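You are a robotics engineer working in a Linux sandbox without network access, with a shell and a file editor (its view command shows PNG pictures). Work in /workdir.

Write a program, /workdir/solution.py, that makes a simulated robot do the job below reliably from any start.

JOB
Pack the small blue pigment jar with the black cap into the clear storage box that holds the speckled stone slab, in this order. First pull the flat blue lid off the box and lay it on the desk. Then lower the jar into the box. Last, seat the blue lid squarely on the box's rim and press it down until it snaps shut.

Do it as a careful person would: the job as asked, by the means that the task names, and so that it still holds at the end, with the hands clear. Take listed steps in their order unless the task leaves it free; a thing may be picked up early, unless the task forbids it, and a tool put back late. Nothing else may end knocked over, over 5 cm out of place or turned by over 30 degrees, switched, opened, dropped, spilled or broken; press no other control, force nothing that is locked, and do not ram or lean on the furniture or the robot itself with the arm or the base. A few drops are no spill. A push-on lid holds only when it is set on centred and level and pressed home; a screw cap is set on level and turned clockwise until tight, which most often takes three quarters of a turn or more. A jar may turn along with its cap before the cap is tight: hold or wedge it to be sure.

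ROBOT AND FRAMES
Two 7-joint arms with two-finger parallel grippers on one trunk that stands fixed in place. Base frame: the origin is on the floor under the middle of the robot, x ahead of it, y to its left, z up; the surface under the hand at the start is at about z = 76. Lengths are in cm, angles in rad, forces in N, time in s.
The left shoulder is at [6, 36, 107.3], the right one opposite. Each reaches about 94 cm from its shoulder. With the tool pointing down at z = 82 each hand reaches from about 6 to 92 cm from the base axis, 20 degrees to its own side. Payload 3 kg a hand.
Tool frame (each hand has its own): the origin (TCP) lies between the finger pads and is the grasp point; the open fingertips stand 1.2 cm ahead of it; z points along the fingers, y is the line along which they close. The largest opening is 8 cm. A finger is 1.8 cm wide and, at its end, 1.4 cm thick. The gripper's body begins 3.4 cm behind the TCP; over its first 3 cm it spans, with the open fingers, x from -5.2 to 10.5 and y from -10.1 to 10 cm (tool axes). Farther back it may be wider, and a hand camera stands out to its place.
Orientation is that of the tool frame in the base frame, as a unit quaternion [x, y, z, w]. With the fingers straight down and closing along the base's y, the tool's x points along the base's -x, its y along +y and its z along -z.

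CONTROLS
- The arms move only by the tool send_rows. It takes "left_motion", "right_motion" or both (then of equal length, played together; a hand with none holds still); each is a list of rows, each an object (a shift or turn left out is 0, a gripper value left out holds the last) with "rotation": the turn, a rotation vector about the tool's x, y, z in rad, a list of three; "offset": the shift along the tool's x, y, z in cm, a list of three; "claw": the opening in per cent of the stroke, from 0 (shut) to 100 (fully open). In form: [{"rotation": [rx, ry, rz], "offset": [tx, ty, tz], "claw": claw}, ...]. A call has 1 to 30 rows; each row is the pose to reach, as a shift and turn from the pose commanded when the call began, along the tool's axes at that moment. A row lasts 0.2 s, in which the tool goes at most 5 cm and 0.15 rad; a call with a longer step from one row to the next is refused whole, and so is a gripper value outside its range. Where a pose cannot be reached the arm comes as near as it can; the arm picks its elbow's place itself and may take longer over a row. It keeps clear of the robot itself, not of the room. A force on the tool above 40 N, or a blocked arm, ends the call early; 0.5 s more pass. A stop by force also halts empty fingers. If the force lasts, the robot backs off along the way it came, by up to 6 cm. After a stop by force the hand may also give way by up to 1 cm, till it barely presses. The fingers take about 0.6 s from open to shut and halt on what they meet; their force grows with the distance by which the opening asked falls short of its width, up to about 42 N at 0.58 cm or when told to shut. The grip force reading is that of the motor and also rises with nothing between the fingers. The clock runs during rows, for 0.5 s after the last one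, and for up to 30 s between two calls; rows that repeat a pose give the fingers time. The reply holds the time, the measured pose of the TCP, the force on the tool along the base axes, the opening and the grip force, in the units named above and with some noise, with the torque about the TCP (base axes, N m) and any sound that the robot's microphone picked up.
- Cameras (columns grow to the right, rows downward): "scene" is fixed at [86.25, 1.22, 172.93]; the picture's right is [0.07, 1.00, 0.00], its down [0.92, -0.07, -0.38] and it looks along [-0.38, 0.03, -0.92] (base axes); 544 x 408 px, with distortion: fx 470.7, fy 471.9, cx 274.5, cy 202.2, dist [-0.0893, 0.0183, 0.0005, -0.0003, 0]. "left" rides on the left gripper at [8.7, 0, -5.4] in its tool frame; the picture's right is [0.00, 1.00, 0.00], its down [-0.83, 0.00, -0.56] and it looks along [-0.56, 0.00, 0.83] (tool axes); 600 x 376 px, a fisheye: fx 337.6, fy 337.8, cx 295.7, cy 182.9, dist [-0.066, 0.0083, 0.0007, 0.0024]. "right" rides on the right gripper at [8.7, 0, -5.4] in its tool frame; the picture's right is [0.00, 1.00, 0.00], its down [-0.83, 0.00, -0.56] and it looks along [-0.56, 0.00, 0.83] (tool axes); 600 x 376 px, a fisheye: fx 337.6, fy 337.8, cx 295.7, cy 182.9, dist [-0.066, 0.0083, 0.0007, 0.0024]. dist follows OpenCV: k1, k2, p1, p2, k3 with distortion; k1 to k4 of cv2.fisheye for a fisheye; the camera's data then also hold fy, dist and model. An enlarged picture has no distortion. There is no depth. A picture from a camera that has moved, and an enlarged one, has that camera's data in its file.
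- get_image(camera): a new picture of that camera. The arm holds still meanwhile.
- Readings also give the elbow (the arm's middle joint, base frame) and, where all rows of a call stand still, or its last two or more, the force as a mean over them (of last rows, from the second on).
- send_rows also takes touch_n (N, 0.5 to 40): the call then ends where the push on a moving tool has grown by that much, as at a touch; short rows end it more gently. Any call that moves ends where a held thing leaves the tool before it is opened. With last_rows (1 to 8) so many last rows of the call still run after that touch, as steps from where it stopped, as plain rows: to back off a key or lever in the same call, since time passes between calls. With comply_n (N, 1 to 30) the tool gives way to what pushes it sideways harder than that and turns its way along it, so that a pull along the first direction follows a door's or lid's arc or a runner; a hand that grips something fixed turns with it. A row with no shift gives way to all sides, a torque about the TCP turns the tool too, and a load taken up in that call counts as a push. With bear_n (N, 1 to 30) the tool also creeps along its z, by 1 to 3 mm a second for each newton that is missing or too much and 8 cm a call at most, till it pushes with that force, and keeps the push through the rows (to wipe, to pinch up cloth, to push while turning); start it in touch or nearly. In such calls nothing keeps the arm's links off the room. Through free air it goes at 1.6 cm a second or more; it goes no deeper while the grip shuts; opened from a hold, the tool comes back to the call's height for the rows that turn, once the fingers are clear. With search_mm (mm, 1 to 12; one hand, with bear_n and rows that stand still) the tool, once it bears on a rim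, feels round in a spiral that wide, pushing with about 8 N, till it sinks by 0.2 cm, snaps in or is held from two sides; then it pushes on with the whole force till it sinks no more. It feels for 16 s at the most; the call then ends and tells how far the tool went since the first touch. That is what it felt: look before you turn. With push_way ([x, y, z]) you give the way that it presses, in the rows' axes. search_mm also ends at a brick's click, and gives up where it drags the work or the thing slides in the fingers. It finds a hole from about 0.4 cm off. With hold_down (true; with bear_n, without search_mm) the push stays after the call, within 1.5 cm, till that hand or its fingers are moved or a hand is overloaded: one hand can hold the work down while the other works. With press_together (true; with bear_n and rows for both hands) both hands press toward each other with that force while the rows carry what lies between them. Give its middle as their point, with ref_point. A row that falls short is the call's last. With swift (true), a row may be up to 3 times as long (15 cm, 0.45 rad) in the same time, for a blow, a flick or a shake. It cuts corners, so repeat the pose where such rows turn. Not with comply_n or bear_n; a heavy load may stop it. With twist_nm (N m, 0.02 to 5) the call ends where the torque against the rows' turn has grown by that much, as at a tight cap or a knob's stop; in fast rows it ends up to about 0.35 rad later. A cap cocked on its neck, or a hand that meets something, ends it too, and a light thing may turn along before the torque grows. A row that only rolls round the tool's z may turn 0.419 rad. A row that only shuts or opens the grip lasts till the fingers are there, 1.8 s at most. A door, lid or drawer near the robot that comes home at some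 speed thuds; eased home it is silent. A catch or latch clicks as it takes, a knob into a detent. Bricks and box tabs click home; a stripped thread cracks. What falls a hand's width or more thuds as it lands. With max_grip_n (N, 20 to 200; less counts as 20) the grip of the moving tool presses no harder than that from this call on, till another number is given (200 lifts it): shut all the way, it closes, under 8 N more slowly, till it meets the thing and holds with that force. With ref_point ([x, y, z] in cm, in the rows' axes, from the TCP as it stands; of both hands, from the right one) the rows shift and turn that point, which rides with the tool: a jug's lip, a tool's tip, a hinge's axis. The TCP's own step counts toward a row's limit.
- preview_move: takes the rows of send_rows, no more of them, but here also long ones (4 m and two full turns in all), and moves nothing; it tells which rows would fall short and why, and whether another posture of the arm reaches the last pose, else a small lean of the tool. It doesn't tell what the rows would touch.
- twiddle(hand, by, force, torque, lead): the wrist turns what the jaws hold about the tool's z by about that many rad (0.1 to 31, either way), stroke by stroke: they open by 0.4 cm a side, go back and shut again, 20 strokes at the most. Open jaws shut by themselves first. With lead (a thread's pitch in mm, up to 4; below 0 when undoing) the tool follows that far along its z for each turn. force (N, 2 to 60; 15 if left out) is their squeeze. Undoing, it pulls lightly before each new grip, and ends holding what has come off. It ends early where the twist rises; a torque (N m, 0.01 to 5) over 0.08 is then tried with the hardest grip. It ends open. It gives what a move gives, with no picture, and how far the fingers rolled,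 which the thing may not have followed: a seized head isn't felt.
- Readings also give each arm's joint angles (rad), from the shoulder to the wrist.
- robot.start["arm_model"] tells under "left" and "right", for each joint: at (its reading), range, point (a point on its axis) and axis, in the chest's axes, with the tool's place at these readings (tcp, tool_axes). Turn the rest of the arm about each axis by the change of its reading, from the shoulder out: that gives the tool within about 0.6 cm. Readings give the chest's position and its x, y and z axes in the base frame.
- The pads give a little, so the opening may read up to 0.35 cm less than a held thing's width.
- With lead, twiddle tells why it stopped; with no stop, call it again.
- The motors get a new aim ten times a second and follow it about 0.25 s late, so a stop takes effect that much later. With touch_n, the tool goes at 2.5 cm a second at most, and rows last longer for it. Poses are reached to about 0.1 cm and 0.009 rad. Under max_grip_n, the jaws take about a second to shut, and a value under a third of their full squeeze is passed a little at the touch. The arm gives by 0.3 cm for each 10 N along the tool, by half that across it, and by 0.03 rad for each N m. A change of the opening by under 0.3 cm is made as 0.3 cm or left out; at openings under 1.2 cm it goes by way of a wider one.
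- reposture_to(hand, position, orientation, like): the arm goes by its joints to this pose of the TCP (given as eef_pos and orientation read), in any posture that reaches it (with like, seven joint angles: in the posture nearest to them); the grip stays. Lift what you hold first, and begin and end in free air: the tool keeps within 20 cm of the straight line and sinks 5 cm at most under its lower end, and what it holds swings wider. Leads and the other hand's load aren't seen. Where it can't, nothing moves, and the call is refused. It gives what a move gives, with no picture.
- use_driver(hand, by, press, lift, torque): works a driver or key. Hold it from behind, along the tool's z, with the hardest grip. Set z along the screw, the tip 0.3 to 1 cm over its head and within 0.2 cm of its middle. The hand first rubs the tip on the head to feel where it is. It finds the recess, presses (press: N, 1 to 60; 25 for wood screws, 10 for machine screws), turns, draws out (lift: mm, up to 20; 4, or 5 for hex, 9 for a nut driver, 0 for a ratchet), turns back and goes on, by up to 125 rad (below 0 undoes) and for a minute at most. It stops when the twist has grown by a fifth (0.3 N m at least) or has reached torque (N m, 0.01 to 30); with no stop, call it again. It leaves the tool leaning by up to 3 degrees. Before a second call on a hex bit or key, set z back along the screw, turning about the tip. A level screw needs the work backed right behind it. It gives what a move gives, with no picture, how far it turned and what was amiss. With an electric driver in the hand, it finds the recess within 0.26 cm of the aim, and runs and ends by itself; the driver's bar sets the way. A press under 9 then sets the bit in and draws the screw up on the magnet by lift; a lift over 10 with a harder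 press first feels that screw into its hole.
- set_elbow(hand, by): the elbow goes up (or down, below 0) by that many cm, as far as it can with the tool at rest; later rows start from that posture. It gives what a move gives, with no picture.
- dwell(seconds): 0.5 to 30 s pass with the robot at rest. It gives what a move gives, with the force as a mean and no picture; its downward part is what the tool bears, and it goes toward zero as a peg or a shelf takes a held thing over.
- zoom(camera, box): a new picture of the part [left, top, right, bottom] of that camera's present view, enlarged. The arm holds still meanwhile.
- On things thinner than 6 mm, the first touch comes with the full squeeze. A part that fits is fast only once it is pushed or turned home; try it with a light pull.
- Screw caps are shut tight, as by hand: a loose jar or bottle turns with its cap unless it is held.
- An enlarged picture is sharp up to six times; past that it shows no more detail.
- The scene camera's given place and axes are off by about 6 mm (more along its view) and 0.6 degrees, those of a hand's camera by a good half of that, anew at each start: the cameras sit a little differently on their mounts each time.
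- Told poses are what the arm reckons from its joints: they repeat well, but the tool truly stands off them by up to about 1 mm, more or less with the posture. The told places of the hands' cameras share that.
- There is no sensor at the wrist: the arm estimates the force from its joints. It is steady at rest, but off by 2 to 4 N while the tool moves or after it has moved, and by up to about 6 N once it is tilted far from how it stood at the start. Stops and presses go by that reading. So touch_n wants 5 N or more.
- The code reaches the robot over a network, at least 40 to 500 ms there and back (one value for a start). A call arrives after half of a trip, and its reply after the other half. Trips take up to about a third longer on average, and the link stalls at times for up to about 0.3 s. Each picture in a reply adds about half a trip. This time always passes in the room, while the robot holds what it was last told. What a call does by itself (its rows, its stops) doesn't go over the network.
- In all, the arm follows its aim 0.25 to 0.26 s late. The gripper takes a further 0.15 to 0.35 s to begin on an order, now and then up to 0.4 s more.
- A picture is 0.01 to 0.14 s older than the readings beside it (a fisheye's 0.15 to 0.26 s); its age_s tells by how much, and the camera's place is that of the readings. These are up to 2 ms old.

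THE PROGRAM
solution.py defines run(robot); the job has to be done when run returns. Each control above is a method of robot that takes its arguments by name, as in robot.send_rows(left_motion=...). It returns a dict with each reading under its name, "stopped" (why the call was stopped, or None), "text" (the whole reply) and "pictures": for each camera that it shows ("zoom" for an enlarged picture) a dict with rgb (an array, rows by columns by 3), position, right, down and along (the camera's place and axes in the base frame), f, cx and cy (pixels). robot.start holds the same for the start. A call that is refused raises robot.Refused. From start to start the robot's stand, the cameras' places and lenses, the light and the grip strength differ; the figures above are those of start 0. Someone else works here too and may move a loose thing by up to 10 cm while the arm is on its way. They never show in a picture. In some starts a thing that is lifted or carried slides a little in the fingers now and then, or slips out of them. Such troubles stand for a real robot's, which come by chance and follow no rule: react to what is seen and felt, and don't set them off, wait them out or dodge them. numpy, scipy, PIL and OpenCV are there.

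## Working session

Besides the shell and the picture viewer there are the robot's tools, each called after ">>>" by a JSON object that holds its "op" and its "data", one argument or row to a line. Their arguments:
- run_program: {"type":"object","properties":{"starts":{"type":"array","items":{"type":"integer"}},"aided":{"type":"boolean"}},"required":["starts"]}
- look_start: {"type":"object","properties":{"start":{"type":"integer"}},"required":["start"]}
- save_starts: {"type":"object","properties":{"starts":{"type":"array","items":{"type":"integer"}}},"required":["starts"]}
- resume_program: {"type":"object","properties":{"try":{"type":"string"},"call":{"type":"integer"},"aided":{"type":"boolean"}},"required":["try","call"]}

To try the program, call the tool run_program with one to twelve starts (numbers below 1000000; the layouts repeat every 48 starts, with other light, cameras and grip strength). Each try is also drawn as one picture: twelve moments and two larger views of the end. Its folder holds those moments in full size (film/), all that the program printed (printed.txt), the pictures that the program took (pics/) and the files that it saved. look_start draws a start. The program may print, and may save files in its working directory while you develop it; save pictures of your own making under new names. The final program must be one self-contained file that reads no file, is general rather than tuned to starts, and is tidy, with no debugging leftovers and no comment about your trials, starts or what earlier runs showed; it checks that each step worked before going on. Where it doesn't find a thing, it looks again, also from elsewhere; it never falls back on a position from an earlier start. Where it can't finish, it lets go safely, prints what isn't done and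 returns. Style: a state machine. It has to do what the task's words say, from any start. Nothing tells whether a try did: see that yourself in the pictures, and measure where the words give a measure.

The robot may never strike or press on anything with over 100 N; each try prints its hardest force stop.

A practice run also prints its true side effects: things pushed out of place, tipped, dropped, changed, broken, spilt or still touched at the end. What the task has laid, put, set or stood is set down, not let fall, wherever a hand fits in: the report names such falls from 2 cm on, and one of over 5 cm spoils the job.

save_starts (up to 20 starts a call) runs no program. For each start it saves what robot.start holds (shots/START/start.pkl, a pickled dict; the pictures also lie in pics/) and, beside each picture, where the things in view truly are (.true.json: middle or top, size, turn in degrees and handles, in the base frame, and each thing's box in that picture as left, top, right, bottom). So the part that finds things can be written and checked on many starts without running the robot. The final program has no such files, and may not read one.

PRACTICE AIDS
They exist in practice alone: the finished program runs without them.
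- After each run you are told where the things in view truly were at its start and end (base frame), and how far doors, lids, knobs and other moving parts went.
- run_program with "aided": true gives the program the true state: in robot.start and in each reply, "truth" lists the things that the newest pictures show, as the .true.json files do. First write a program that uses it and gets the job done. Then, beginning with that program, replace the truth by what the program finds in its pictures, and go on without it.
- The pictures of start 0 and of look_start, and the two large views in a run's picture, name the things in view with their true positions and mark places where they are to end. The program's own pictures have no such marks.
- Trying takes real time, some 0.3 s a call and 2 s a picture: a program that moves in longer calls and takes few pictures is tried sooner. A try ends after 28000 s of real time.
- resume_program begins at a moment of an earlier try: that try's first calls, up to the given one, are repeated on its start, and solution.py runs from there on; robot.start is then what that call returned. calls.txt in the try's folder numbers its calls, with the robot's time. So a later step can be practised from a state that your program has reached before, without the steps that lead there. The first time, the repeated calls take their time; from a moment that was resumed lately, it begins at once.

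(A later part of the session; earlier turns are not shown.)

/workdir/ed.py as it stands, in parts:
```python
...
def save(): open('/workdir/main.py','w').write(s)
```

View /tmp/m.png

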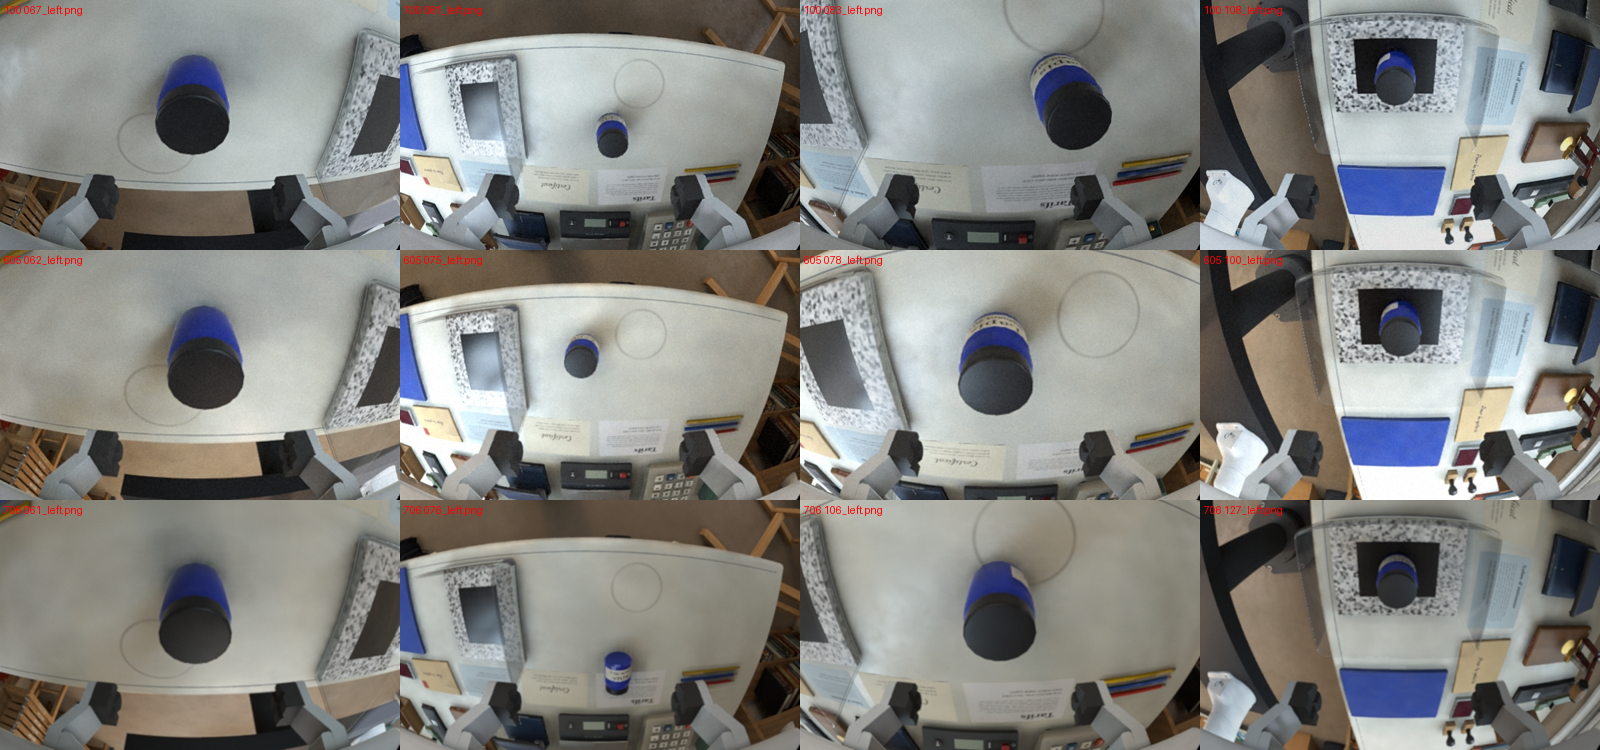

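>>> {"op": "run_program", "data": {
  "starts": [2400,2401,2402,2403,2420,2421,2422,2423,2435,2436,2437,2439]
}}

```text
start 2400: the program ran to its end; ended at 167 s after 92 calls; force stops 0; side effects: none; picture: runs/038_start2400/film.png
truly, at the start (base frame, cm): clear storage box middle [65.0, 0.0, 81.6], turned -90.0 degrees; lapis jar middle [68.0, 25.0, 79.7], turned -90.0 degrees; storage box lid middle [65.0, 0.0, 87.9], turned -90.0 degrees; ink slab middle [65.0, 0.0, 77.0], turned 0.0 degrees; padded envelope middle [83.4, -22.0, 76.4], turned -87.0 degrees
truly, at the end (base frame, cm): clear storage box middle [65.1, -0.2, 81.6], turned -89.0 degrees; lapis jar middle [65.1, -0.1, 81.3], turned -90.0 degrees; storage box lid middle [65.1, -0.2, 87.9], turned -89.0 degrees; ink slab middle [65.1, -0.2, 77.0], turned 1.0 degrees; leaflet middle [83.2, -4.0, 76.0], its own corners [[78.0, 3.5, 76.0], [77.9, -11.5, 76.0], [88.4, -11.5, 76.0], [88.4, 3.5, 76.0]], 100% lying open; price list middle [83.2, 30.0, 76.0], its own corners [[77.7, 37.3, 76.0], [78.2, 22.3, 76.0], [88.7, 22.7, 76.0], [88.2, 37.7, 76.0]], 100% lying open; certificate middle [83.2, 13.0, 76.0], turned -92.0 degrees; letter scale switch middle [92.1, 28.3, 79.3], slid to 0.0 (shut 0.0, open 1.4); padded envelope middle [83.4, -22.0, 76.4], turned -87.0 degrees; tare key middle [92.3, 16.5, 78.9], slid to -0.0 (shut 0.0, open 0.3); blunt pencil middle [78.5, 49.8, 76.4], turned 1.0 degrees; hole punch lever middle [99.6, 3.0, 82.6], turned to -0.0 degrees (shut 0.0, open 20.0); blunt pencil middle [80.5, 49.8, 76.4], turned 1.0 degrees; adder plus key middle [93.9, 37.5, 79.5], slid to -0.0 (shut 0.0, open 0.3); blunt pencil middle [82.5, 49.8, 76.4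], turned 0.0 degrees; adder equals key middle [93.9, 40.5, 79.5], slid to -0.0 (shut 0.0, open 0.3)
truly, parts that move: seal embosser lever turns from 0 (shut) to 20 (open) degrees: -0 at the start, -0 to -0 on the way, -0 at the end; hole punch lever turns from 0 (shut) to 20 (open) degrees: -0 at the start, -0 to -0 on the way, -0 at the end; desk card drawer slides from 0 (shut) to 360 (open) mm: 0 at the start, 0 to 0 on the way, 0 at the end; desk stamp drawer slides from 0 (shut) to 360 (open) mm: 0 at the start, 0 to 0 on the way, 0 at the end; letter scale switch slides from 0 (shut) to 14 (open) mm: 0 at the start, 0 to 0 on the way, 0 at the end; tare key slides from 0 (shut) to 3 (open) mm: -0 at the start, -0 to -0 on the way, -0 at the end; adder plus key slides from 0 (shut) to 3 (open) mm: -0 at the start, -0 to -0 on the way, -0 at the end; adder equals key slides from 0 (shut) to 3 (open) mm: -0 at the start, -0 to -0 on the way, -0 at the end
Done: the jar is in the box and the lid is shut.

start 2401: the program ran to its end; ended at 156 s after 92 calls; force stops 0; side effects: none; picture: runs/038_start2401/film.png
truly, at the start (base frame, cm): clear storage box middle [60.0, 0.0, 81.6], turned -90.0 degrees; lapis jar middle [63.0, 25.0, 79.7], turned -90.0 degrees; storage box lid middle [60.0, 0.0, 87.9], turned -90.0 degrees; ink slab middle [60.0, 0.0, 77.0], turned 0.0 degrees; padded envelope middle [78.4, -22.0, 76.4], turned -87.0 degrees
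truly, at the end (base frame, cm): clear storage box middle [60.1, -0.1, 81.6], turned -90.0 degrees; lapis jar middle [60.1, -0.2, 81.3], turned -90.0 degrees; storage box lid middle [60.1, -0.1, 87.9], turned -90.0 degrees; ink slab middle [60.1, -0.1, 77.0], turned 0.0 degrees; leaflet middle [78.2, -4.0, 76.0], its own corners [[73.0, 3.5, 76.0], [72.9, -11.5, 76.0], [83.4, -11.5, 76.0], [83.4, 3.5, 76.0]], 100% lying open; price list middle [78.2, 30.0, 76.0], its own corners [[72.7, 37.3, 76.0], [73.2, 22.3, 76.0], [83.7, 22.7, 76.0], [83.2, 37.7, 76.0]], 100% lying open; certificate middle [78.2, 13.0, 76.0], turned -92.0 degrees; letter scale switch middle [87.1, 28.3, 79.3], slid to 0.0 (shut 0.0, open 1.4); padded envelope middle [78.4, -22.0, 76.4], turned -87.0 degrees; tare key middle [87.3, 16.5, 78.9], slid to -0.0 (shut 0.0, open 0.3); blunt pencil middle [73.5, 49.8, 76.4], turned 1.0 degrees; hole punch lever middle [94.6, 3.0, 82.6], turned to -0.0 degrees (shut 0.0, open 20.0); blunt pencil middle [75.5, 49.8, 76.4], turned 1.0 degrees; adder plus key middle [88.9, 37.5, 79.5], slid to -0.0 (shut 0.0, open 0.3); blunt pencil middle [77.5, 49.8, 76.4], turned 0.0 degrees; adder equals key middle [88.9, 40.5, 79.5], slid to -0.0 (shut 0.0, open 0.3)
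truly, parts that move: seal embosser lever turns from 0 (shut) to 20 (open) degrees: -0 at the start, -0 to -0 on the way, -0 at the end; hole punch lever turns from 0 (shut) to 20 (open) degrees: -0 at the start, -0 to -0 on the way, -0 at the end; desk card drawer slides from 0 (shut) to 360 (open) mm: 0 at the start, 0 to 0 on the way, 0 at the end; tare key slides from 0 (shut) to 3 (open) mm: -0 at the start, -0 to -0 on the way, -0 at the end; letter scale switch slides from 0 (shut) to 14 (open) mm: 0 at the start, 0 to 0 on the way, 0 at the end; desk stamp drawer slides from 0 (shut) to 360 (open) mm: 0 at the start, 0 to 0 on the way, 0 at the end; adder plus key slides from 0 (shut) to 3 (open) mm: -0 at the start, -0 to -0 on the way, -0 at the end; adder equals key slides from 0 (shut) to 3 (open) mm: -0 at the start, -0 to -0 on the way, -0 at the end
Done: the jar is in the box and the lid is shut.

start 2402: the program ran to its end; ended at 163 s after 99 calls; force stops 0; side effects: none; picture: runs/038_start2402/film.png
truly, at the start (base frame, cm): clear storage box middle [55.0, 5.0, 81.6], turned -90.0 degrees; lapis jar middle [58.0, 30.0, 79.7], turned -90.0 degrees; storage box lid middle [55.0, 5.0, 87.9], turned -90.0 degrees; seal embosser lever middle [94.0, -10.5, 88.5], turned to -0.0 degrees (shut 0.0, open 20.0); padded envelope middle [73.4, -17.0, 76.4], turned -87.0 degrees; ink pad middle [73.0, -32.0, 76.7], turned -90.0 degrees; leaflet middle [73.2, 1.0, 76.0], its own corners [[68.0, 8.5, 76.0], [67.9, -6.5, 76.0], [78.4, -6.5, 76.0], [78.4, 8.5, 76.0]], 100% lying open
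truly, at the end (base frame, cm): clear storage box middle [55.0, 5.0, 81.6], turned -90.0 degrees; lapis jar middle [55.0, 5.1, 81.3], turned -91.0 degrees; storage box lid middle [55.0, 5.0, 87.9], turned -90.0 degrees; ink slab middle [55.1, 5.0, 77.0], turned 0.0 degrees; leaflet middle [73.2, 1.0, 76.0], its own corners [[68.0, 8.5, 76.0], [67.9, -6.5, 76.0], [78.4, -6.5, 76.0], [78.4, 8.5, 76.0]], 100% lying open; price list middle [73.2, 35.0, 76.0], its own corners [[67.7, 42.3, 76.0], [68.2, 27.3, 76.0], [78.7, 27.7, 76.0], [78.2, 42.7, 76.0]], 100% lying open; certificate middle [73.2, 18.0, 76.0], turned -92.0 degrees; letter scale switch middle [82.1, 33.3, 79.3], slid to 0.0 (shut 0.0, open 1.4); padded envelope middle [73.4, -17.0, 76.4], turned -87.0 degrees; tare key middle [82.3, 21.5, 78.9], slid to -0.0 (shut 0.0, open 0.3); blunt pencil middle [68.5, 54.8, 76.4], turned 1.0 degrees; hole punch lever middle [89.6, 8.0, 82.6], turned to -0.0 degrees (shut 0.0, open 20.0); blunt pencil middle [70.5, 54.8, 76.4], turned 1.0 degrees; adder plus key middle [84.0, 42.5, 79.5], slid to -0.0 (shut 0.0, open 0.3); blunt pencil middle [72.5, 54.8, 76.4], turned 0.0 degrees; adder equals key middle [84.0, 45.5, 79.5], slid to -0.0 (shut 0.0, open 0.3)
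truly, parts that move: seal embosser lever turns from 0 (shut) to 20 (open) degrees: -0 at the start, -0 to -0 on the way, -0 at the end; hole punch lever turns from 0 (shut) to 20 (open) degrees: -0 at the start, -0 to -0 on the way, -0 at the end; letter scale switch slides from 0 (shut) to 14 (open) mm: 0 at the start, 0 to 0 on the way, 0 at the end; tare key slides from 0 (shut) to 3 (open) mm: -0 at the start, -0 to -0 on the way, -0 at the end; adder plus key slides from 0 (shut) to 3 (open) mm: -0 at the start, -0 to -0 on the way, -0 at the end; desk card drawer slides from 0 (shut) to 360 (open) mm: 0 at the start, 0 to 0 on the way, 0 at the end; desk stamp drawer slides from 0 (shut) to 360 (open) mm: 0 at the start, 0 to 0 on the way, 0 at the end; adder equals key slides from 0 (shut) to 3 (open) mm: -0 at the start, -0 to -0 on the way, -0 at the end
Done: the jar is in the box and the lid is shut.

start 2403: the program ran to its end; ended at 160 s after 92 calls; force stops 0; side effects: none; picture: runs/038_start2403/film.png
truly, at the start (base frame, cm): clear storage box middle [65.0, 5.0, 81.6], turned -90.0 degrees; lapis jar middle [68.0, 30.0, 79.7], turned -90.0 degrees; storage box lid middle [65.0, 5.0, 87.9], turned -90.0 degrees; ink slab middle [65.0, 5.0, 77.0], turned 0.0 degrees
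truly, at the end (base frame, cm): clear storage box middle [65.1, 4.9, 81.6], turned -89.0 degrees; lapis jar middle [65.2, 5.0, 81.3], turned -90.0 degrees; storage box lid middle [65.1, 4.9, 87.9], turned -89.0 degrees; ink slab middle [65.1, 4.9, 77.0], turned 1.0 degrees; leaflet middle [83.2, 1.0, 76.0], its own corners [[78.0, 8.5, 76.0], [77.9, -6.5, 76.0], [88.4, -6.5, 76.0], [88.4, 8.5, 76.0]], 100% lying open; price list middle [83.2, 35.0, 76.0], its own corners [[77.7, 42.3, 76.0], [78.2, 27.3, 76.0], [88.7, 27.7, 76.0], [88.2, 42.7, 76.0]], 100% lying open; certificate middle [83.2, 18.0, 76.0], turned -92.0 degrees; letter scale switch middle [92.1, 33.3, 79.3], slid to 0.0 (shut 0.0, open 1.4); padded envelope middle [83.4, -17.0, 76.4], turned -87.0 degrees; tare key middle [92.3, 21.5, 78.9], slid to -0.0 (shut 0.0, open 0.3); blunt pencil middle [78.5, 54.8, 76.4], turned 1.0 degrees; hole punch lever middle [99.6, 8.0, 82.6], turned to -0.0 degrees (shut 0.0, open 20.0); blunt pencil middle [80.5, 54.8, 76.4], turned 1.0 degrees; adder plus key middle [94.0, 42.5, 79.5], slid to -0.0 (shut 0.0, open 0.3); blunt pencil middle [82.5, 54.8, 76.4], turned 0.0 degrees; adder equals key middle [94.0, 45.5, 79.5], slid to -0.0 (shut 0.0, open 0.3)
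truly, parts that move: seal embosser lever turns from 0 (shut) to 20 (open) degrees: -0 at the start, -0 to -0 on the way, -0 at the end; desk card drawer slides from 0 (shut) to 360 (open) mm: 0 at the start, 0 to 0 on the way, 0 at the end; tare key slides from 0 (shut) to 3 (open) mm: -0 at the start, -0 to -0 on the way, -0 at the end; desk stamp drawer slides from 0 (shut) to 360 (open) mm: 0 at the start, 0 to 0 on the way, 0 at the end; letter scale switch slides from 0 (shut) to 14 (open) mm: 0 at the start, 0 to 0 on the way, 0 at the end; hole punch lever turns from 0 (shut) to 20 (open) degrees: -0 at the start, -0 to -0 on the way, -0 at the end; adder plus key slides from 0 (shut) to 3 (open) mm: -0 at the start, -0 to -0 on the way, -0 at the end; adder equals key slides from 0 (shut) to 3 (open) mm: -0 at the start, -0 to -0 on the way, -0 at the end
Done: the jar is in the box and the lid is shut.

start 2420: the program ran to its end; ended at 157 s after 92 calls; force stops 0; side effects: none; picture: runs/038_start2420/film.png
truly, at the start (base frame, cm): clear storage box middle [65.0, 0.0, 81.6], turned -90.0 degrees; lapis jar middle [68.0, 25.0, 79.7], turned -90.0 degrees; storage box lid middle [65.0, 0.0, 87.9], turned -90.0 degrees; blunt pencil middle [78.5, 49.8, 76.4], turned 1.0 degrees; ink slab middle [65.0, 0.0, 77.0], turned 0.0 degrees; price list middle [83.2, 30.0, 76.0], its own corners [[77.7, 37.3, 76.0], [78.2, 22.3, 76.0], [88.7, 22.7, 76.0], [88.2, 37.7, 76.0]], 100% lying open
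truly, at the end (base frame, cm): clear storage box middle [65.1, -0.1, 81.6], turned -90.0 degrees; lapis jar middle [65.1, 0.0, 81.3], turned -90.0 degrees; storage box lid middle [65.1, -0.1, 87.9], turned -90.0 degrees; ink slab middle [65.1, -0.1, 77.0], turned 0.0 degrees; leaflet middle [83.2, -4.0, 76.0], its own corners [[78.0, 3.5, 76.0], [77.9, -11.5, 76.0], [88.4, -11.5, 76.0], [88.4, 3.5, 76.0]], 100% lying open; price list middle [83.2, 30.0, 76.0], its own corners [[77.7, 37.3, 76.0], [78.2, 22.3, 76.0], [88.7, 22.7, 76.0], [88.2, 37.7, 76.0]], 100% lying open; certificate middle [83.2, 13.0, 76.0], turned -92.0 degrees; letter scale switch middle [92.1, 28.3, 79.3], slid to 0.0 (shut 0.0, open 1.4); padded envelope middle [83.4, -22.0, 76.4], turned -87.0 degrees; tare key middle [92.3, 16.5, 78.9], slid to -0.0 (shut 0.0, open 0.3); blunt pencil middle [78.5, 49.8, 76.4], turned 1.0 degrees; hole punch lever middle [99.6, 3.0, 82.6], turned to -0.0 degrees (shut 0.0, open 20.0); blunt pencil middle [80.5, 49.8, 76.4], turned 1.0 degrees; adder plus key middle [93.9, 37.5, 79.5], slid to -0.0 (shut 0.0, open 0.3); blunt pencil middle [82.5, 49.8, 76.4], turned 0.0 degrees; adder equals key middle [93.9, 40.5, 79.5], slid to -0.0 (shut 0.0, open 0.3)
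truly, parts that move: seal embosser lever turns from 0 (shut) to 20 (open) degrees: -0 at the start, -0 to -0 on the way, -0 at the end; desk card drawer slides from 0 (shut) to 360 (open) mm: 0 at the start, 0 to 0 on the way, 0 at the end; letter scale switch slides from 0 (shut) to 14 (open) mm: 0 at the start, 0 to 0 on the way, 0 at the end; tare key slides from 0 (shut) to 3 (open) mm: -0 at the start, -0 to -0 on the way, -0 at the end; desk stamp drawer slides from 0 (shut) to 360 (open) mm: 0 at the start, 0 to 0 on the way, 0 at the end; hole punch lever turns from 0 (shut) to 20 (open) degrees: -0 at the start, -0 to -0 on the way, -0 at the end; adder plus key slides from 0 (shut) to 3 (open) mm: -0 at the start, -0 to -0 on the way, -0 at the end; adder equals key slides from 0 (shut) to 3 (open) mm: -0 at the start, -0 to -0 on the way, -0 at the end
Done: the jar is in the box and the lid is shut.

start 2421: the program ran to its end; ended at 205 s after 110 calls; force stops 0; side effects: none; picture: runs/038_start2421/film.png
truly, at the start (base frame, cm): clear storage box middle [60.0, 0.0, 81.6], turned -90.0 degrees; lapis jar middle [63.0, 25.0, 79.7], turned -90.0 degrees; storage box lid middle [60.0, 0.0, 87.9], turned -90.0 degrees; ink slab middle [60.0, 0.0, 77.0], turned 0.0 degrees; padded envelope middle [78.4, -22.0, 76.4], turned -87.0 degrees; leaflet middle [78.2, -4.0, 76.0], its own corners [[73.0, 3.5, 76.0], [72.9, -11.5, 76.0], [83.4, -11.5, 76.0], [83.4, 3.5, 76.0]], 100% lying open
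truly, at the end (base frame, cm): clear storage box middle [60.3, 0.1, 81.6], turned -89.0 degrees; lapis jar middle [60.2, 0.0, 81.3], turned -88.0 degrees; storage box lid middle [60.3, 0.1, 87.9], turned -89.0 degrees; ink slab middle [60.1, 0.0, 77.0], turned 1.0 degrees; leaflet middle [78.2, -4.0, 76.0], its own corners [[73.0, 3.5, 76.0], [72.9, -11.5, 76.0], [83.4, -11.5, 76.0], [83.4, 3.5, 76.0]], 100% lying open; price list middle [78.2, 30.0, 76.0], its own corners [[72.7, 37.3, 76.0], [73.2, 22.3, 76.0], [83.7, 22.7, 76.0], [83.2, 37.7, 76.0]], 100% lying open; certificate middle [78.2, 13.0, 76.0], turned -92.0 degrees; letter scale switch middle [87.1, 28.3, 79.3], slid to 0.0 (shut 0.0, open 1.4); padded envelope middle [78.4, -22.0, 76.4], turned -87.0 degrees; tare key middle [87.3, 16.5, 78.9], slid to -0.0 (shut 0.0, open 0.3); blunt pencil middle [73.5, 49.8, 76.4], turned 1.0 degrees; hole punch lever middle [94.6, 3.0, 82.6], turned to -0.0 degrees (shut 0.0, open 20.0); blunt pencil middle [75.5, 49.8, 76.4], turned 1.0 degrees; adder plus key middle [88.9, 37.5, 79.5], slid to -0.0 (shut 0.0, open 0.3); blunt pencil middle [77.5, 49.8, 76.4], turned 0.0 degrees; adder equals key middle [88.9, 40.5, 79.5], slid to -0.0 (shut 0.0, open 0.3)
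truly, parts that move: seal embosser lever turns from 0 (shut) to 20 (open) degrees: -0 at the start, -0 to -0 on the way, -0 at the end; letter scale switch slides from 0 (shut) to 14 (open) mm: 0 at the start, 0 to 0 on the way, 0 at the end; tare key slides from 0 (shut) to 3 (open) mm: -0 at the start, -0 to -0 on the way, -0 at the end; desk stamp drawer slides from 0 (shut) to 360 (open) mm: 0 at the start, 0 to 0 on the way, 0 at the end; hole punch lever turns from 0 (shut) to 20 (open) degrees: -0 at the start, -0 to -0 on the way, -0 at the end; adder plus key slides from 0 (shut) to 3 (open) mm: -0 at the start, -0 to -0 on the way, -0 at the end; desk card drawer slides from 0 (shut) to 360 (open) mm: 0 at the start, 0 to 0 on the way, 0 at the end; adder equals key slides from 0 (shut) to 3 (open) mm: -0 at the start, -0 to -0 on the way, -0 at the end
stow_jar: the jar is not between the fingers
Done: the jar is in the box and the lid is shut.

start 2422: the program ran to its end; ended at 162 s after 92 calls; force stops 0; side effects: none; picture: runs/038_start2422/film.png
truly, at the start (base frame, cm): clear storage box middle [55.0, 5.0, 81.6], turned -90.0 degrees; lapis jar middle [58.0, 30.0, 79.7], turned -90.0 degrees; storage box lid middle [55.0, 5.0, 87.9], turned -90.0 degrees; ink slab middle [55.0, 5.0, 77.0], turned 0.0 degrees; padded envelope middle [73.4, -17.0, 76.4], turned -87.0 degrees; leaflet middle [73.2, 1.0, 76.0], its own corners [[68.0, 8.5, 76.0], [67.9, -6.5, 76.0], [78.4, -6.5, 76.0], [78.4, 8.5, 76.0]], 100% lying open; price list middle [73.2, 35.0, 76.0], its own corners [[67.7, 42.3, 76.0], [68.2, 27.3, 76.0], [78.7, 27.7, 76.0], [78.2, 42.7, 76.0]], 100% lying open
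truly, at the end (base frame, cm): clear storage box middle [55.1, 5.0, 81.6], turned -90.0 degrees; lapis jar middle [55.0, 5.0, 81.3], turned -90.0 degrees; storage box lid middle [55.1, 5.0, 87.9], turned -89.0 degrees; ink slab middle [55.1, 5.0, 77.0], turned 0.0 degrees; leaflet middle [73.2, 1.0, 76.0], its own corners [[68.0, 8.5, 76.0], [67.9, -6.5, 76.0], [78.4, -6.5, 76.0], [78.4, 8.5, 76.0]], 100% lying open; price list middle [73.2, 35.0, 76.0], its own corners [[67.7, 42.3, 76.0], [68.2, 27.3, 76.0], [78.7, 27.7, 76.0], [78.2, 42.7, 76.0]], 100% lying open; certificate middle [73.2, 18.0, 76.0], turned -92.0 degrees; letter scale switch middle [82.1, 33.3, 79.3], slid to 0.0 (shut 0.0, open 1.4); padded envelope middle [73.4, -17.0, 76.4], turned -87.0 degrees; tare key middle [82.3, 21.5, 78.9], slid to -0.0 (shut 0.0, open 0.3); blunt pencil middle [68.5, 54.8, 76.4], turned 1.0 degrees; hole punch lever middle [89.6, 8.0, 82.6], turned to -0.0 degrees (shut 0.0, open 20.0); blunt pencil middle [70.5, 54.8, 76.4], turned 1.0 degrees; adder plus key middle [84.0, 42.5, 79.5], slid to -0.0 (shut 0.0, open 0.3); blunt pencil middle [72.5, 54.8, 76.4], turned 0.0 degrees; adder equals key middle [84.0, 45.5, 79.5], slid to -0.0 (shut 0.0, open 0.3)
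truly, parts that move: seal embosser lever turns from 0 (shut) to 20 (open) degrees: -0 at the start, -0 to -0 on the way, -0 at the end; tare key slides from 0 (shut) to 3 (open) mm: -0 at the start, -0 to -0 on the way, -0 at the end; letter scale switch slides from 0 (shut) to 14 (open) mm: 0 at the start, 0 to 0 on the way, 0 at the end; adder plus key slides from 0 (shut) to 3 (open) mm: -0 at the start, -0 to -0 on the way, -0 at the end; hole punch lever turns from 0 (shut) to 20 (open) degrees: -0 at the start, -0 to -0 on the way, -0 at the end; desk card drawer slides from 0 (shut) to 360 (open) mm: 0 at the start, 0 to 0 on the way, 0 at the end; desk stamp drawer slides from 0 (shut) to 360 (open) mm: 0 at the start, 0 to 0 on the way, 0 at the end; adder equals key slides from 0 (shut) to 3 (open) mm: -0 at the start, -0 to -0 on the way, -0 at the end
Done: the jar is in the box and the lid is shut.

start 2423: the program ran to its end; ended at 196 s after 110 calls; force stops 0; side effects: none; picture: runs/038_start2423/film.png
truly, at the start (base frame, cm): clear storage box middle [65.0, 5.0, 81.6], turned -90.0 degrees; lapis jar middle [68.0, 30.0, 79.7], turned -90.0 degrees; storage box lid middle [65.0, 5.0, 87.9], turned -90.0 degrees; ink slab middle [65.0, 5.0, 77.0], turned 0.0 degrees; price list middle [83.2, 35.0, 76.0], its own corners [[77.7, 42.3, 76.0], [78.2, 27.3, 76.0], [88.7, 27.7, 76.0], [88.2, 42.7, 76.0]], 100% lying open; padded envelope middle [83.4, -17.0, 76.4], turned -87.0 degrees; certificate middle [83.2, 18.0, 76.0], turned -92.0 degrees; letter scale switch middle [92.1, 33.3, 79.3], slid to 0.0 (shut 0.0, open 1.4); blunt pencil middle [78.5, 54.8, 76.4], turned 1.0 degrees
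truly, at the end (base frame, cm): clear storage box middle [65.1, 4.9, 81.6], turned -90.0 degrees; lapis jar middle [64.9, 5.0, 81.3], turned -90.0 degrees; storage box lid middle [65.1, 4.9, 87.9], turned -89.0 degrees; ink slab middle [65.1, 4.9, 77.0], turned 0.0 degrees; leaflet middle [83.2, 1.0, 76.0], its own corners [[78.0, 8.5, 76.0], [77.9, -6.5, 76.0], [88.4, -6.5, 76.0], [88.4, 8.5, 76.0]], 100% lying open; price list middle [83.2, 35.0, 76.0], its own corners [[77.7, 42.3, 76.0], [78.2, 27.3, 76.0], [88.7, 27.7, 76.0], [88.2, 42.7, 76.0]], 100% lying open; certificate middle [83.2, 18.0, 76.0], turned -92.0 degrees; letter scale switch middle [92.1, 33.3, 79.3], slid to 0.0 (shut 0.0, open 1.4); padded envelope middle [83.4, -17.0, 76.4], turned -87.0 degrees; tare key middle [92.3, 21.5, 78.9], slid to -0.0 (shut 0.0, open 0.3); blunt pencil middle [78.5, 54.8, 76.4], turned 1.0 degrees; hole punch lever middle [99.6, 8.0, 82.6], turned to -0.0 degrees (shut 0.0, open 20.0); blunt pencil middle [80.5, 54.8, 76.4], turned 1.0 degrees; adder plus key middle [94.0, 42.5, 79.5], slid to -0.0 (shut 0.0, open 0.3); blunt pencil middle [82.5, 54.8, 76.4], turned 0.0 degrees; adder equals key middle [94.0, 45.5, 79.5], slid to -0.0 (shut 0.0, open 0.3)
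truly, parts that move: letter scale switch slides from 0 (shut) to 14 (open) mm: 0 at the start, 0 to 0 on the way, 0 at the end; seal embosser lever turns from 0 (shut) to 20 (open) degrees: -0 at the start, -0 to -0 on the way, -0 at the end; desk card drawer slides from 0 (shut) to 360 (open) mm: 0 at the start, 0 to 0 on the way, 0 at the end; tare key slides from 0 (shut) to 3 (open) mm: -0 at the start, -0 to -0 on the way, -0 at the end; desk stamp drawer slides from 0 (shut) to 360 (open) mm: 0 at the start, 0 to 0 on the way, 0 at the end; hole punch lever turns from 0 (shut) to 20 (open) degrees: -0 at the start, -0 to -0 on the way, -0 at the end; adder plus key slides from 0 (shut) to 3 (open) mm: -0 at the start, -0 to -0 on the way, -0 at the end; adder equals key slides from 0 (shut) to 3 (open) mm: -0 at the start, -0 to -0 on the way, -0 at the end
stow_jar: the jar is not between the fingers
Done: the jar is in the box and the lid is shut.

start 2435: the program ran to its end; ended at 171 s after 93 calls; force stops 0; side effects: none; picture: runs/038_start2435/film.png
truly, at the start (base frame, cm): clear storage box middle [60.0, 5.0, 81.6], turned -90.0 degrees; lapis jar middle [63.0, 30.0, 79.7], turned -90.0 degrees; storage box lid middle [60.0, 5.0, 87.9], turned -90.0 degrees; ink slab middle [60.0, 5.0, 77.0], turned 0.0 degrees
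truly, at the end (base frame, cm): clear storage box middle [60.1, 5.1, 81.6], turned -89.0 degrees; lapis jar middle [60.1, 5.2, 81.3], turned -90.0 degrees; storage box lid middle [60.1, 5.1, 87.9], turned -90.0 degrees; ink slab middle [60.1, 5.1, 77.0], turned 1.0 degrees; leaflet middle [78.2, 1.0, 76.0], its own corners [[72.9, 8.5, 76.0], [73.0, -6.5, 76.0], [83.5, -6.5, 76.0], [83.4, 8.5, 76.0]], 100% lying open; price list middle [78.2, 35.0, 76.0], its own corners [[72.7, 42.3, 76.0], [73.2, 27.3, 76.0], [83.7, 27.7, 76.0], [83.2, 42.7, 76.0]], 100% lying open; certificate middle [78.2, 18.0, 76.0], turned -92.0 degrees; letter scale switch middle [87.1, 33.3, 79.3], slid to 0.0 (shut 0.0, open 1.4); padded envelope middle [78.4, -17.0, 76.4], turned -87.0 degrees; tare key middle [87.3, 21.5, 78.9], slid to -0.0 (shut 0.0, open 0.3); blunt pencil middle [73.5, 54.8, 76.4], turned 1.0 degrees; hole punch lever middle [94.6, 8.0, 82.6], turned to -0.0 degrees (shut 0.0, open 20.0); blunt pencil middle [75.5, 54.8, 76.4], turned 1.0 degrees; adder plus key middle [88.9, 42.5, 79.5], slid to -0.0 (shut 0.0, open 0.3); blunt pencil middle [77.5, 54.8, 76.4], turned 0.0 degrees; adder equals key middle [88.9, 45.5, 79.5], slid to -0.0 (shut 0.0, open 0.3)
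truly, parts that move: seal embosser lever turns from 0 (shut) to 20 (open) degrees: -0 at the start, -0 to -0 on the way, -0 at the end; letter scale switch slides from 0 (shut) to 14 (open) mm: 0 at the start, 0 to 0 on the way, 0 at the end; tare key slides from 0 (shut) to 3 (open) mm: -0 at the start, -0 to -0 on the way, -0 at the end; desk stamp drawer slides from 0 (shut) to 360 (open) mm: 0 at the start, 0 to 0 on the way, 0 at the end; hole punch lever turns from 0 (shut) to 20 (open) degrees: -0 at the start, -0 to -0 on the way, -0 at the end; adder plus key slides from 0 (shut) to 3 (open) mm: -0 at the start, -0 to -0 on the way, -0 at the end; desk card drawer slides from 0 (shut) to 360 (open) mm: 0 at the start, 0 to 0 on the way, 0 at the end; adder equals key slides from 0 (shut) to 3 (open) mm: -0 at the start, -0 to -0 on the way, -0 at the end
Done: the jar is in the box and the lid is shut.

start 2436: the program ran to its end; ended at 156 s after 92 calls; force stops 0; side effects: none; picture: runs/038_start2436/film.png
truly, at the start (base frame, cm): clear storage box middle [60.0, 5.0, 81.6], turned -90.0 degrees; lapis jar middle [63.0, 30.0, 79.7], turned -90.0 degrees; storage box lid middle [60.0, 5.0, 87.9], turned -90.0 degrees; padded envelope middle [78.4, -17.0, 76.4], turned -87.0 degrees; ink slab middle [60.0, 5.0, 77.0], turned 0.0 degrees; leaflet middle [78.2, 1.0, 76.0], its own corners [[73.0, 8.5, 76.0], [72.9, -6.5, 76.0], [83.4, -6.5, 76.0], [83.4, 8.5, 76.0]], 100% lying open; seal embosser lever middle [99.0, -10.5, 88.5], turned to -0.0 degrees (shut 0.0, open 20.0); ink pad middle [78.0, -32.0, 76.7], turned -90.0 degrees; price list middle [78.2, 35.0, 76.0], its own corners [[72.7, 42.3, 76.0], [73.2,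 27.3, 76.0], [83.7, 27.7, 76.0], [83.2, 42.7, 76.0]], 100% lying open
truly, at the end (base frame, cm): clear storage box middle [60.1, 4.9, 81.6], turned -90.0 degrees; lapis jar middle [60.0, 4.9, 81.3], turned -90.0 degrees; storage box lid middle [60.1, 4.9, 87.9], turned -90.0 degrees; ink slab middle [60.1, 5.0, 77.0], turned 0.0 degrees; leaflet middle [78.2, 1.0, 76.0], its own corners [[73.0, 8.5, 76.0], [72.9, -6.5, 76.0], [83.4, -6.5, 76.0], [83.4, 8.5, 76.0]], 100% lying open; price list middle [78.2, 35.0, 76.0], its own corners [[72.7, 42.3, 76.0], [73.2, 27.3, 76.0], [83.7, 27.7, 76.0], [83.2, 42.7, 76.0]], 100% lying open; certificate middle [78.2, 18.0, 76.0], turned -92.0 degrees; letter scale switch middle [87.1, 33.3, 79.3], slid to 0.0 (shut 0.0, open 1.4); padded envelope middle [78.4, -17.0, 76.4], turned -87.0 degrees; tare key middle [87.3, 21.5, 78.9], slid to -0.0 (shut 0.0, open 0.3); blunt pencil middle [73.5, 54.8, 76.4], turned 1.0 degrees; hole punch lever middle [94.6, 8.0, 82.6], turned to -0.0 degrees (shut 0.0, open 20.0); blunt pencil middle [75.5, 54.8, 76.4], turned 1.0 degrees; adder plus key middle [89.0, 42.5, 79.5], slid to -0.0 (shut 0.0, open 0.3); blunt pencil middle [77.5, 54.8, 76.4], turned 0.0 degrees; adder equals key middle [89.0, 45.5, 79.5], slid to -0.0 (shut 0.0, open 0.3)
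truly, parts that move: seal embosser lever turns from 0 (shut) to 20 (open) degrees: -0 at the start, -0 to -0 on the way, -0 at the end; desk card drawer slides from 0 (shut) to 360 (open) mm: 0 at the start, 0 to 0 on the way, 0 at the end; hole punch lever turns from 0 (shut) to 20 (open) degrees: -0 at the start, -0 to -0 on the way, -0 at the end; letter scale switch slides from 0 (shut) to 14 (open) mm: 0 at the start, 0 to 0 on the way, 0 at the end; tare key slides from 0 (shut) to 3 (open) mm: -0 at the start, -0 to -0 on the way, -0 at the end; desk stamp drawer slides from 0 (shut) to 360 (open) mm: 0 at the start, 0 to 0 on the way, 0 at the end; adder plus key slides from 0 (shut) to 3 (open) mm: -0 at the start, -0 to -0 on the way, -0 at the end; adder equals key slides from 0 (shut) to 3 (open) mm: -0 at the start, -0 to -0 on the way, -0 at the end
Done: the jar is in the box and the lid is shut.

start 2437: the program ran to its end; ended at 276 s after 148 calls; force stops 0; side effects: none; picture: runs/038_start2437/film.png
truly, at the start (base frame, cm): clear storage box middle [60.0, 5.0, 81.6], turned -90.0 degrees; lapis jar middle [63.0, 30.0, 79.7], turned -90.0 degrees; storage box lid middle [60.0, 5.0, 87.9], turned -90.0 degrees; padded envelope middle [78.4, -17.0, 76.4], turned -87.0 degrees; ink slab middle [60.0, 5.0, 77.0], turned 0.0 degrees; leaflet middle [78.2, 1.0, 76.0], its own corners [[73.0, 8.5, 76.0], [72.9, -6.5, 76.0], [83.4, -6.5, 76.0], [83.4, 8.5, 76.0]], 100% lying open; seal embosser lever middle [99.0, -10.5, 88.5], turned to -0.0 degrees (shut 0.0, open 20.0); ink pad middle [78.0, -32.0, 76.7], turned -90.0 degrees
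truly, at the end (base frame, cm): clear storage box middle [60.1, 5.1, 81.6], turned -90.0 degrees; lapis jar middle [60.2, 5.1, 81.3], turned -45.0 degrees; storage box lid middle [60.1, 5.1, 87.9], turned -90.0 degrees; ink slab middle [60.1, 5.1, 77.0], turned 0.0 degrees; leaflet middle [78.2, 1.0, 76.0], its own corners [[73.0, 8.5, 76.0], [72.9, -6.5, 76.0], [83.4, -6.5, 76.0], [83.4, 8.5, 76.0]], 100% lying open; price list middle [78.2, 35.0, 76.0], its own corners [[72.7, 42.3, 76.0], [73.2, 27.3, 76.0], [83.7, 27.7, 76.0], [83.2, 42.7, 76.0]], 100% lying open; certificate middle [78.2, 18.0, 76.0], turned -92.0 degrees; letter scale switch middle [87.1, 33.3, 79.3], slid to 0.0 (shut 0.0, open 1.4); padded envelope middle [78.4, -17.0, 76.4], turned -87.0 degrees; tare key middle [87.3, 21.5, 78.9], slid to -0.0 (shut 0.0, open 0.3); blunt pencil middle [73.5, 54.8, 76.4], turned 1.0 degrees; desk stamp drawer middle [69.1, 31.6, 65.0], slid to 0.0 (shut 0.0, open 36.0); hole punch lever middle [94.6, 8.0, 82.6], turned to -0.0 degrees (shut 0.0, open 20.0); blunt pencil middle [75.5, 54.8, 76.4], turned 1.0 degrees; adder plus key middle [89.0, 42.5, 79.5], slid to -0.0 (shut 0.0, open 0.3); blunt pencil middle [77.5, 54.8, 76.4], turned 0.0 degrees
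truly, parts that move: seal embosser lever turns from 0 (shut) to 20 (open) degrees: -0 at the start, -0 to -0 on the way, -0 at the end; desk card drawer slides from 0 (shut) to 360 (open) mm: 0 at the start, 0 to 0 on the way, 0 at the end; tare key slides from 0 (shut) to 3 (open) mm: -0 at the start, -0 to -0 on the way, -0 at the end; desk stamp drawer slides from 0 (shut) to 360 (open) mm: 0 at the start, 0 to 0 on the way, 0 at the end; letter scale switch slides from 0 (shut) to 14 (open) mm: 0 at the start, 0 to 0 on the way, 0 at the end; hole punch lever turns from 0 (shut) to 20 (open) degrees: -0 at the start, -0 to -0 on the way, -0 at the end; adder plus key slides from 0 (shut) to 3 (open) mm: -0 at the start, -0 to -0 on the way, -0 at the end; adder equals key slides from 0 (shut) to 3 (open) mm: -0 at the start, -0 to -0 on the way, -0 at the end
stow_jar: stopped in row 5 (left hand): the held thing left the tool; the commanded pose is now the measured one
Done: the jar is in the box and the lid is shut.

start 2439: the program ran to its end; ended at 164 s after 91 calls; force stops 0; side effects: none; picture: runs/038_start2439/film.png
truly, at the start (base frame, cm): clear storage box middle [60.0, 5.0, 81.6], turned -90.0 degrees; lapis jar middle [63.0, 30.0, 79.7], turned -90.0 degrees; storage box lid middle [60.0, 5.0, 87.9], turned -90.0 degrees; padded envelope middle [78.4, -17.0, 76.4], turned -87.0 degrees; ink pad middle [78.0, -32.0, 76.7], turned -90.0 degrees; rubber stamp middle [76.0, -43.0, 79.7], turned -90.0 degrees
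truly, at the end (base frame, cm): clear storage box middle [60.2, 4.9, 81.6], turned -90.0 degrees; lapis jar middle [60.1, 4.9, 81.3], turned -90.0 degrees; storage box lid middle [60.2, 4.9, 87.9], turned -89.0 degrees; ink slab middle [60.1, 4.9, 77.0], turned 0.0 degrees; leaflet middle [78.2, 1.0, 76.0], its own corners [[73.0, 8.5, 76.0], [72.9, -6.5, 76.0], [83.4, -6.5, 76.0], [83.4, 8.5, 76.0]], 100% lying open; price list middle [78.2, 35.0, 76.0], its own corners [[72.7, 42.3, 76.0], [73.2, 27.3, 76.0], [83.7, 27.7, 76.0], [83.2, 42.7, 76.0]], 100% lying open; certificate middle [78.2, 18.0, 76.0], turned -92.0 degrees; letter scale switch middle [87.1, 33.3, 79.3], slid to 0.0 (shut 0.0, open 1.4); padded envelope middle [78.4, -17.0, 76.4], turned -87.0 degrees; tare key middle [87.3, 21.5, 78.9], slid to -0.0 (shut 0.0, open 0.3); desk stamp drawer middle [69.1, 31.6, 65.0], slid to 0.0 (shut 0.0, open 36.0); blunt pencil middle [73.5, 54.8, 76.4], turned 1.0 degrees; hole punch lever middle [94.6, 8.0, 82.6], turned to -0.0 degrees (shut 0.0, open 20.0); blunt pencil middle [75.5, 54.8, 76.4], turned 1.0 degrees; adder plus key middle [89.0, 42.5, 79.5], slid to -0.0 (shut 0.0, open 0.3); blunt pencil middle [77.5, 54.8, 76.4], turned 0.0 degrees
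truly, parts that move: seal embosser lever turns from 0 (shut) to 20 (open) degrees: -0 at the start, -0 to -0 on the way, -0 at the end; desk card drawer slides from 0 (shut) to 360 (open) mm: 0 at the start, 0 to 0 on the way, 0 at the end; tare key slides from 0 (shut) to 3 (open) mm: -0 at the start, -0 to -0 on the way, -0 at the end; letter scale switch slides from 0 (shut) to 14 (open) mm: 0 at the start, 0 to 0 on the way, 0 at the end; desk stamp drawer slides from 0 (shut) to 360 (open) mm: 0 at the start, 0 to 0 on the way, 0 at the end; hole punch lever turns from 0 (shut) to 20 (open) degrees: -0 at the start, -0 to -0 on the way, -0 at the end; adder plus key slides from 0 (shut) to 3 (open) mm: -0 at the start, -0 to -0 on the way, -0 at the end; adder equals key slides from 0 (shut) to 3 (open) mm: -0 at the start, -0 to -0 on the way, -0 at the end
Done: the jar is in the box and the lid is shut.
```

```bash
cd /workdir && cmp main.py solution.py && cmp solution.py runs/038_start2400/solution.py && echo same; awk 'length>100' solution.py | wc -l; grep -n -i "truth\|open(\|debug\|start [0-9]\|trial run\|practice" solution.py; grep -n "#" solution.py | cut -c1-140
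for d in runs/038_*; do echo "$d: $(tail -n 14 $d/calls.txt | awk '{print substr($4,1,4)}' | tr '\n' ' ')"; done
python3 - <<'EOF'
from PIL import Image, ImageDraw
import glob
rows=[]
for s in (2421,2423,2437):
    fs=sorted(glob.glob(f'/workdir/runs/038_start{s}/pics/*_left.png'))[1:]
    print(s,[f[-12:-9] for f in fs]); rows.append((s,fs))
n=max(len(f) for _,f in rows)
W=Image.new('RGB',(1600,200*7)); k=0
for s,fs in rows:
    for f in fs:
        m=Image.open(f).convert('RGB').resize((320,200)); ImageDraw.Draw(m).text((4,4),f'{s} {f[-12:]}',fill='red'); W.paste(m,((k%5)*320,(k//5)*200)); k+=1
    k+=(-k)%5
W.crop((0,0,1600,200*(k//5))).save('/tmp/m.png')
EOF
```

```text
same
0
33:REACH = 79.5                 # level distance from the shoulder, fingers down at the desk
34:TRAVEL = RIM + 16.0          # height at which the hands move freely
35:FINGERTIP = 1.2              # how far the fingertips stand ahead of the TCP
36:HAND = np.hstack([part.reshape(3, -1) for part in (       # points that fill it, in the tool frame
37:    np.mgrid[-0.9:0.9:3j, -5.6:5.6:15j, -3.4:1.2:7j],     # open fingers
38:    np.mgrid[-5.2:5.2:13j, -10.1:10.1:25j, -10:-3.4:8j],  # body
39:    np.mgrid[5.2:10.6:7j, -3:3:8j, -10:-3.4:8j])]).T      # camera
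41:PRY_PUSHES = (0.9, 1.3, 1.7, 1.7)   # how far each hand is aimed into the box's wall
42:CLAMP_PUSH = 0.6             # the same for the lid's edge
43:CLAMP_X = -5.0               # where along the lid the hands hold it
44:CLAMP_GAP = 0.7              # room beside the lid on the way down
45:LID_ASIDE = 31.0             # from the box's middle to that of the lid laid down
46:JAR_ASIDE = np.array([0.0, 27.0, 0.0])   # open desk for the jar, in the box's axes
49:CENTRED = 0.25               # the lid is pressed only when it lies this near the rim's middle
50:SQUARE = 1.0                 # and within this many degrees of its yaw
54:Jar = namedtuple("Jar", "middle axis")                # the axis points to the cap
55:Grip = namedtuple("Grip", "position axes end_axes")   # end_axes: the hand as it lets go
62:# ------------------------------------------------------------------------------------ geometry
180:# -------------------------------------------------------------------------------------- vision
224:    blue = np.clip((blueness(colours(pic)) - 0.2) * 10, -0.3, 1)    # lenient on glare
438:# ---------------------------------------------------------------------------------------- arms
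549:# ----------------------------------------------------------------------------------------- job
563:        self.camera_error = np.zeros(3)    # a lid's place in the standard view, less its true one
564:        self.seat_error = np.zeros(3)      # where the lid came to lie, less where it was aimed
609:    # ---- looking
689:    # ---- handling the lid
768:    # ---- handling the jar
851:    # ---- states
runs/038_start2400: send send send send send zoom send send send send send send send send 
runs/038_start2401: prev send send send send send zoom send send send send send send send 
runs/038_start2402: send send send send send zoom send send send send send send send send 
runs/038_start2403: send send send send send zoom send send send send send send send send 
runs/038_start2420: send send send send send zoom send send send send send send send send 
runs/038_start2421: send send send send send zoom send send send send send send send send 
runs/038_start2422: send send send send send zoom send send send send send send send send 
runs/038_start2423: send send send send zoom send send send send send send send send send 
runs/038_start2435: send send send send send zoom send send send send send send send send 
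runs/038_start2436: send send send send send zoom send send send send send send send send 
runs/038_start2437: prev send send send send send zoom send send send send send send send 
runs/038_start2439: prev send send send send send zoom send send send send send send send 
2421 ['058', '061', '065', '078', '080', '082', '086', '105']
2423 ['056', '058', '062', '075', '078', '080', '084', '102']
2437 ['056', '058', '062', '076', '079', '083', '102', '104', '108', '127', '129', '133', '150']
```

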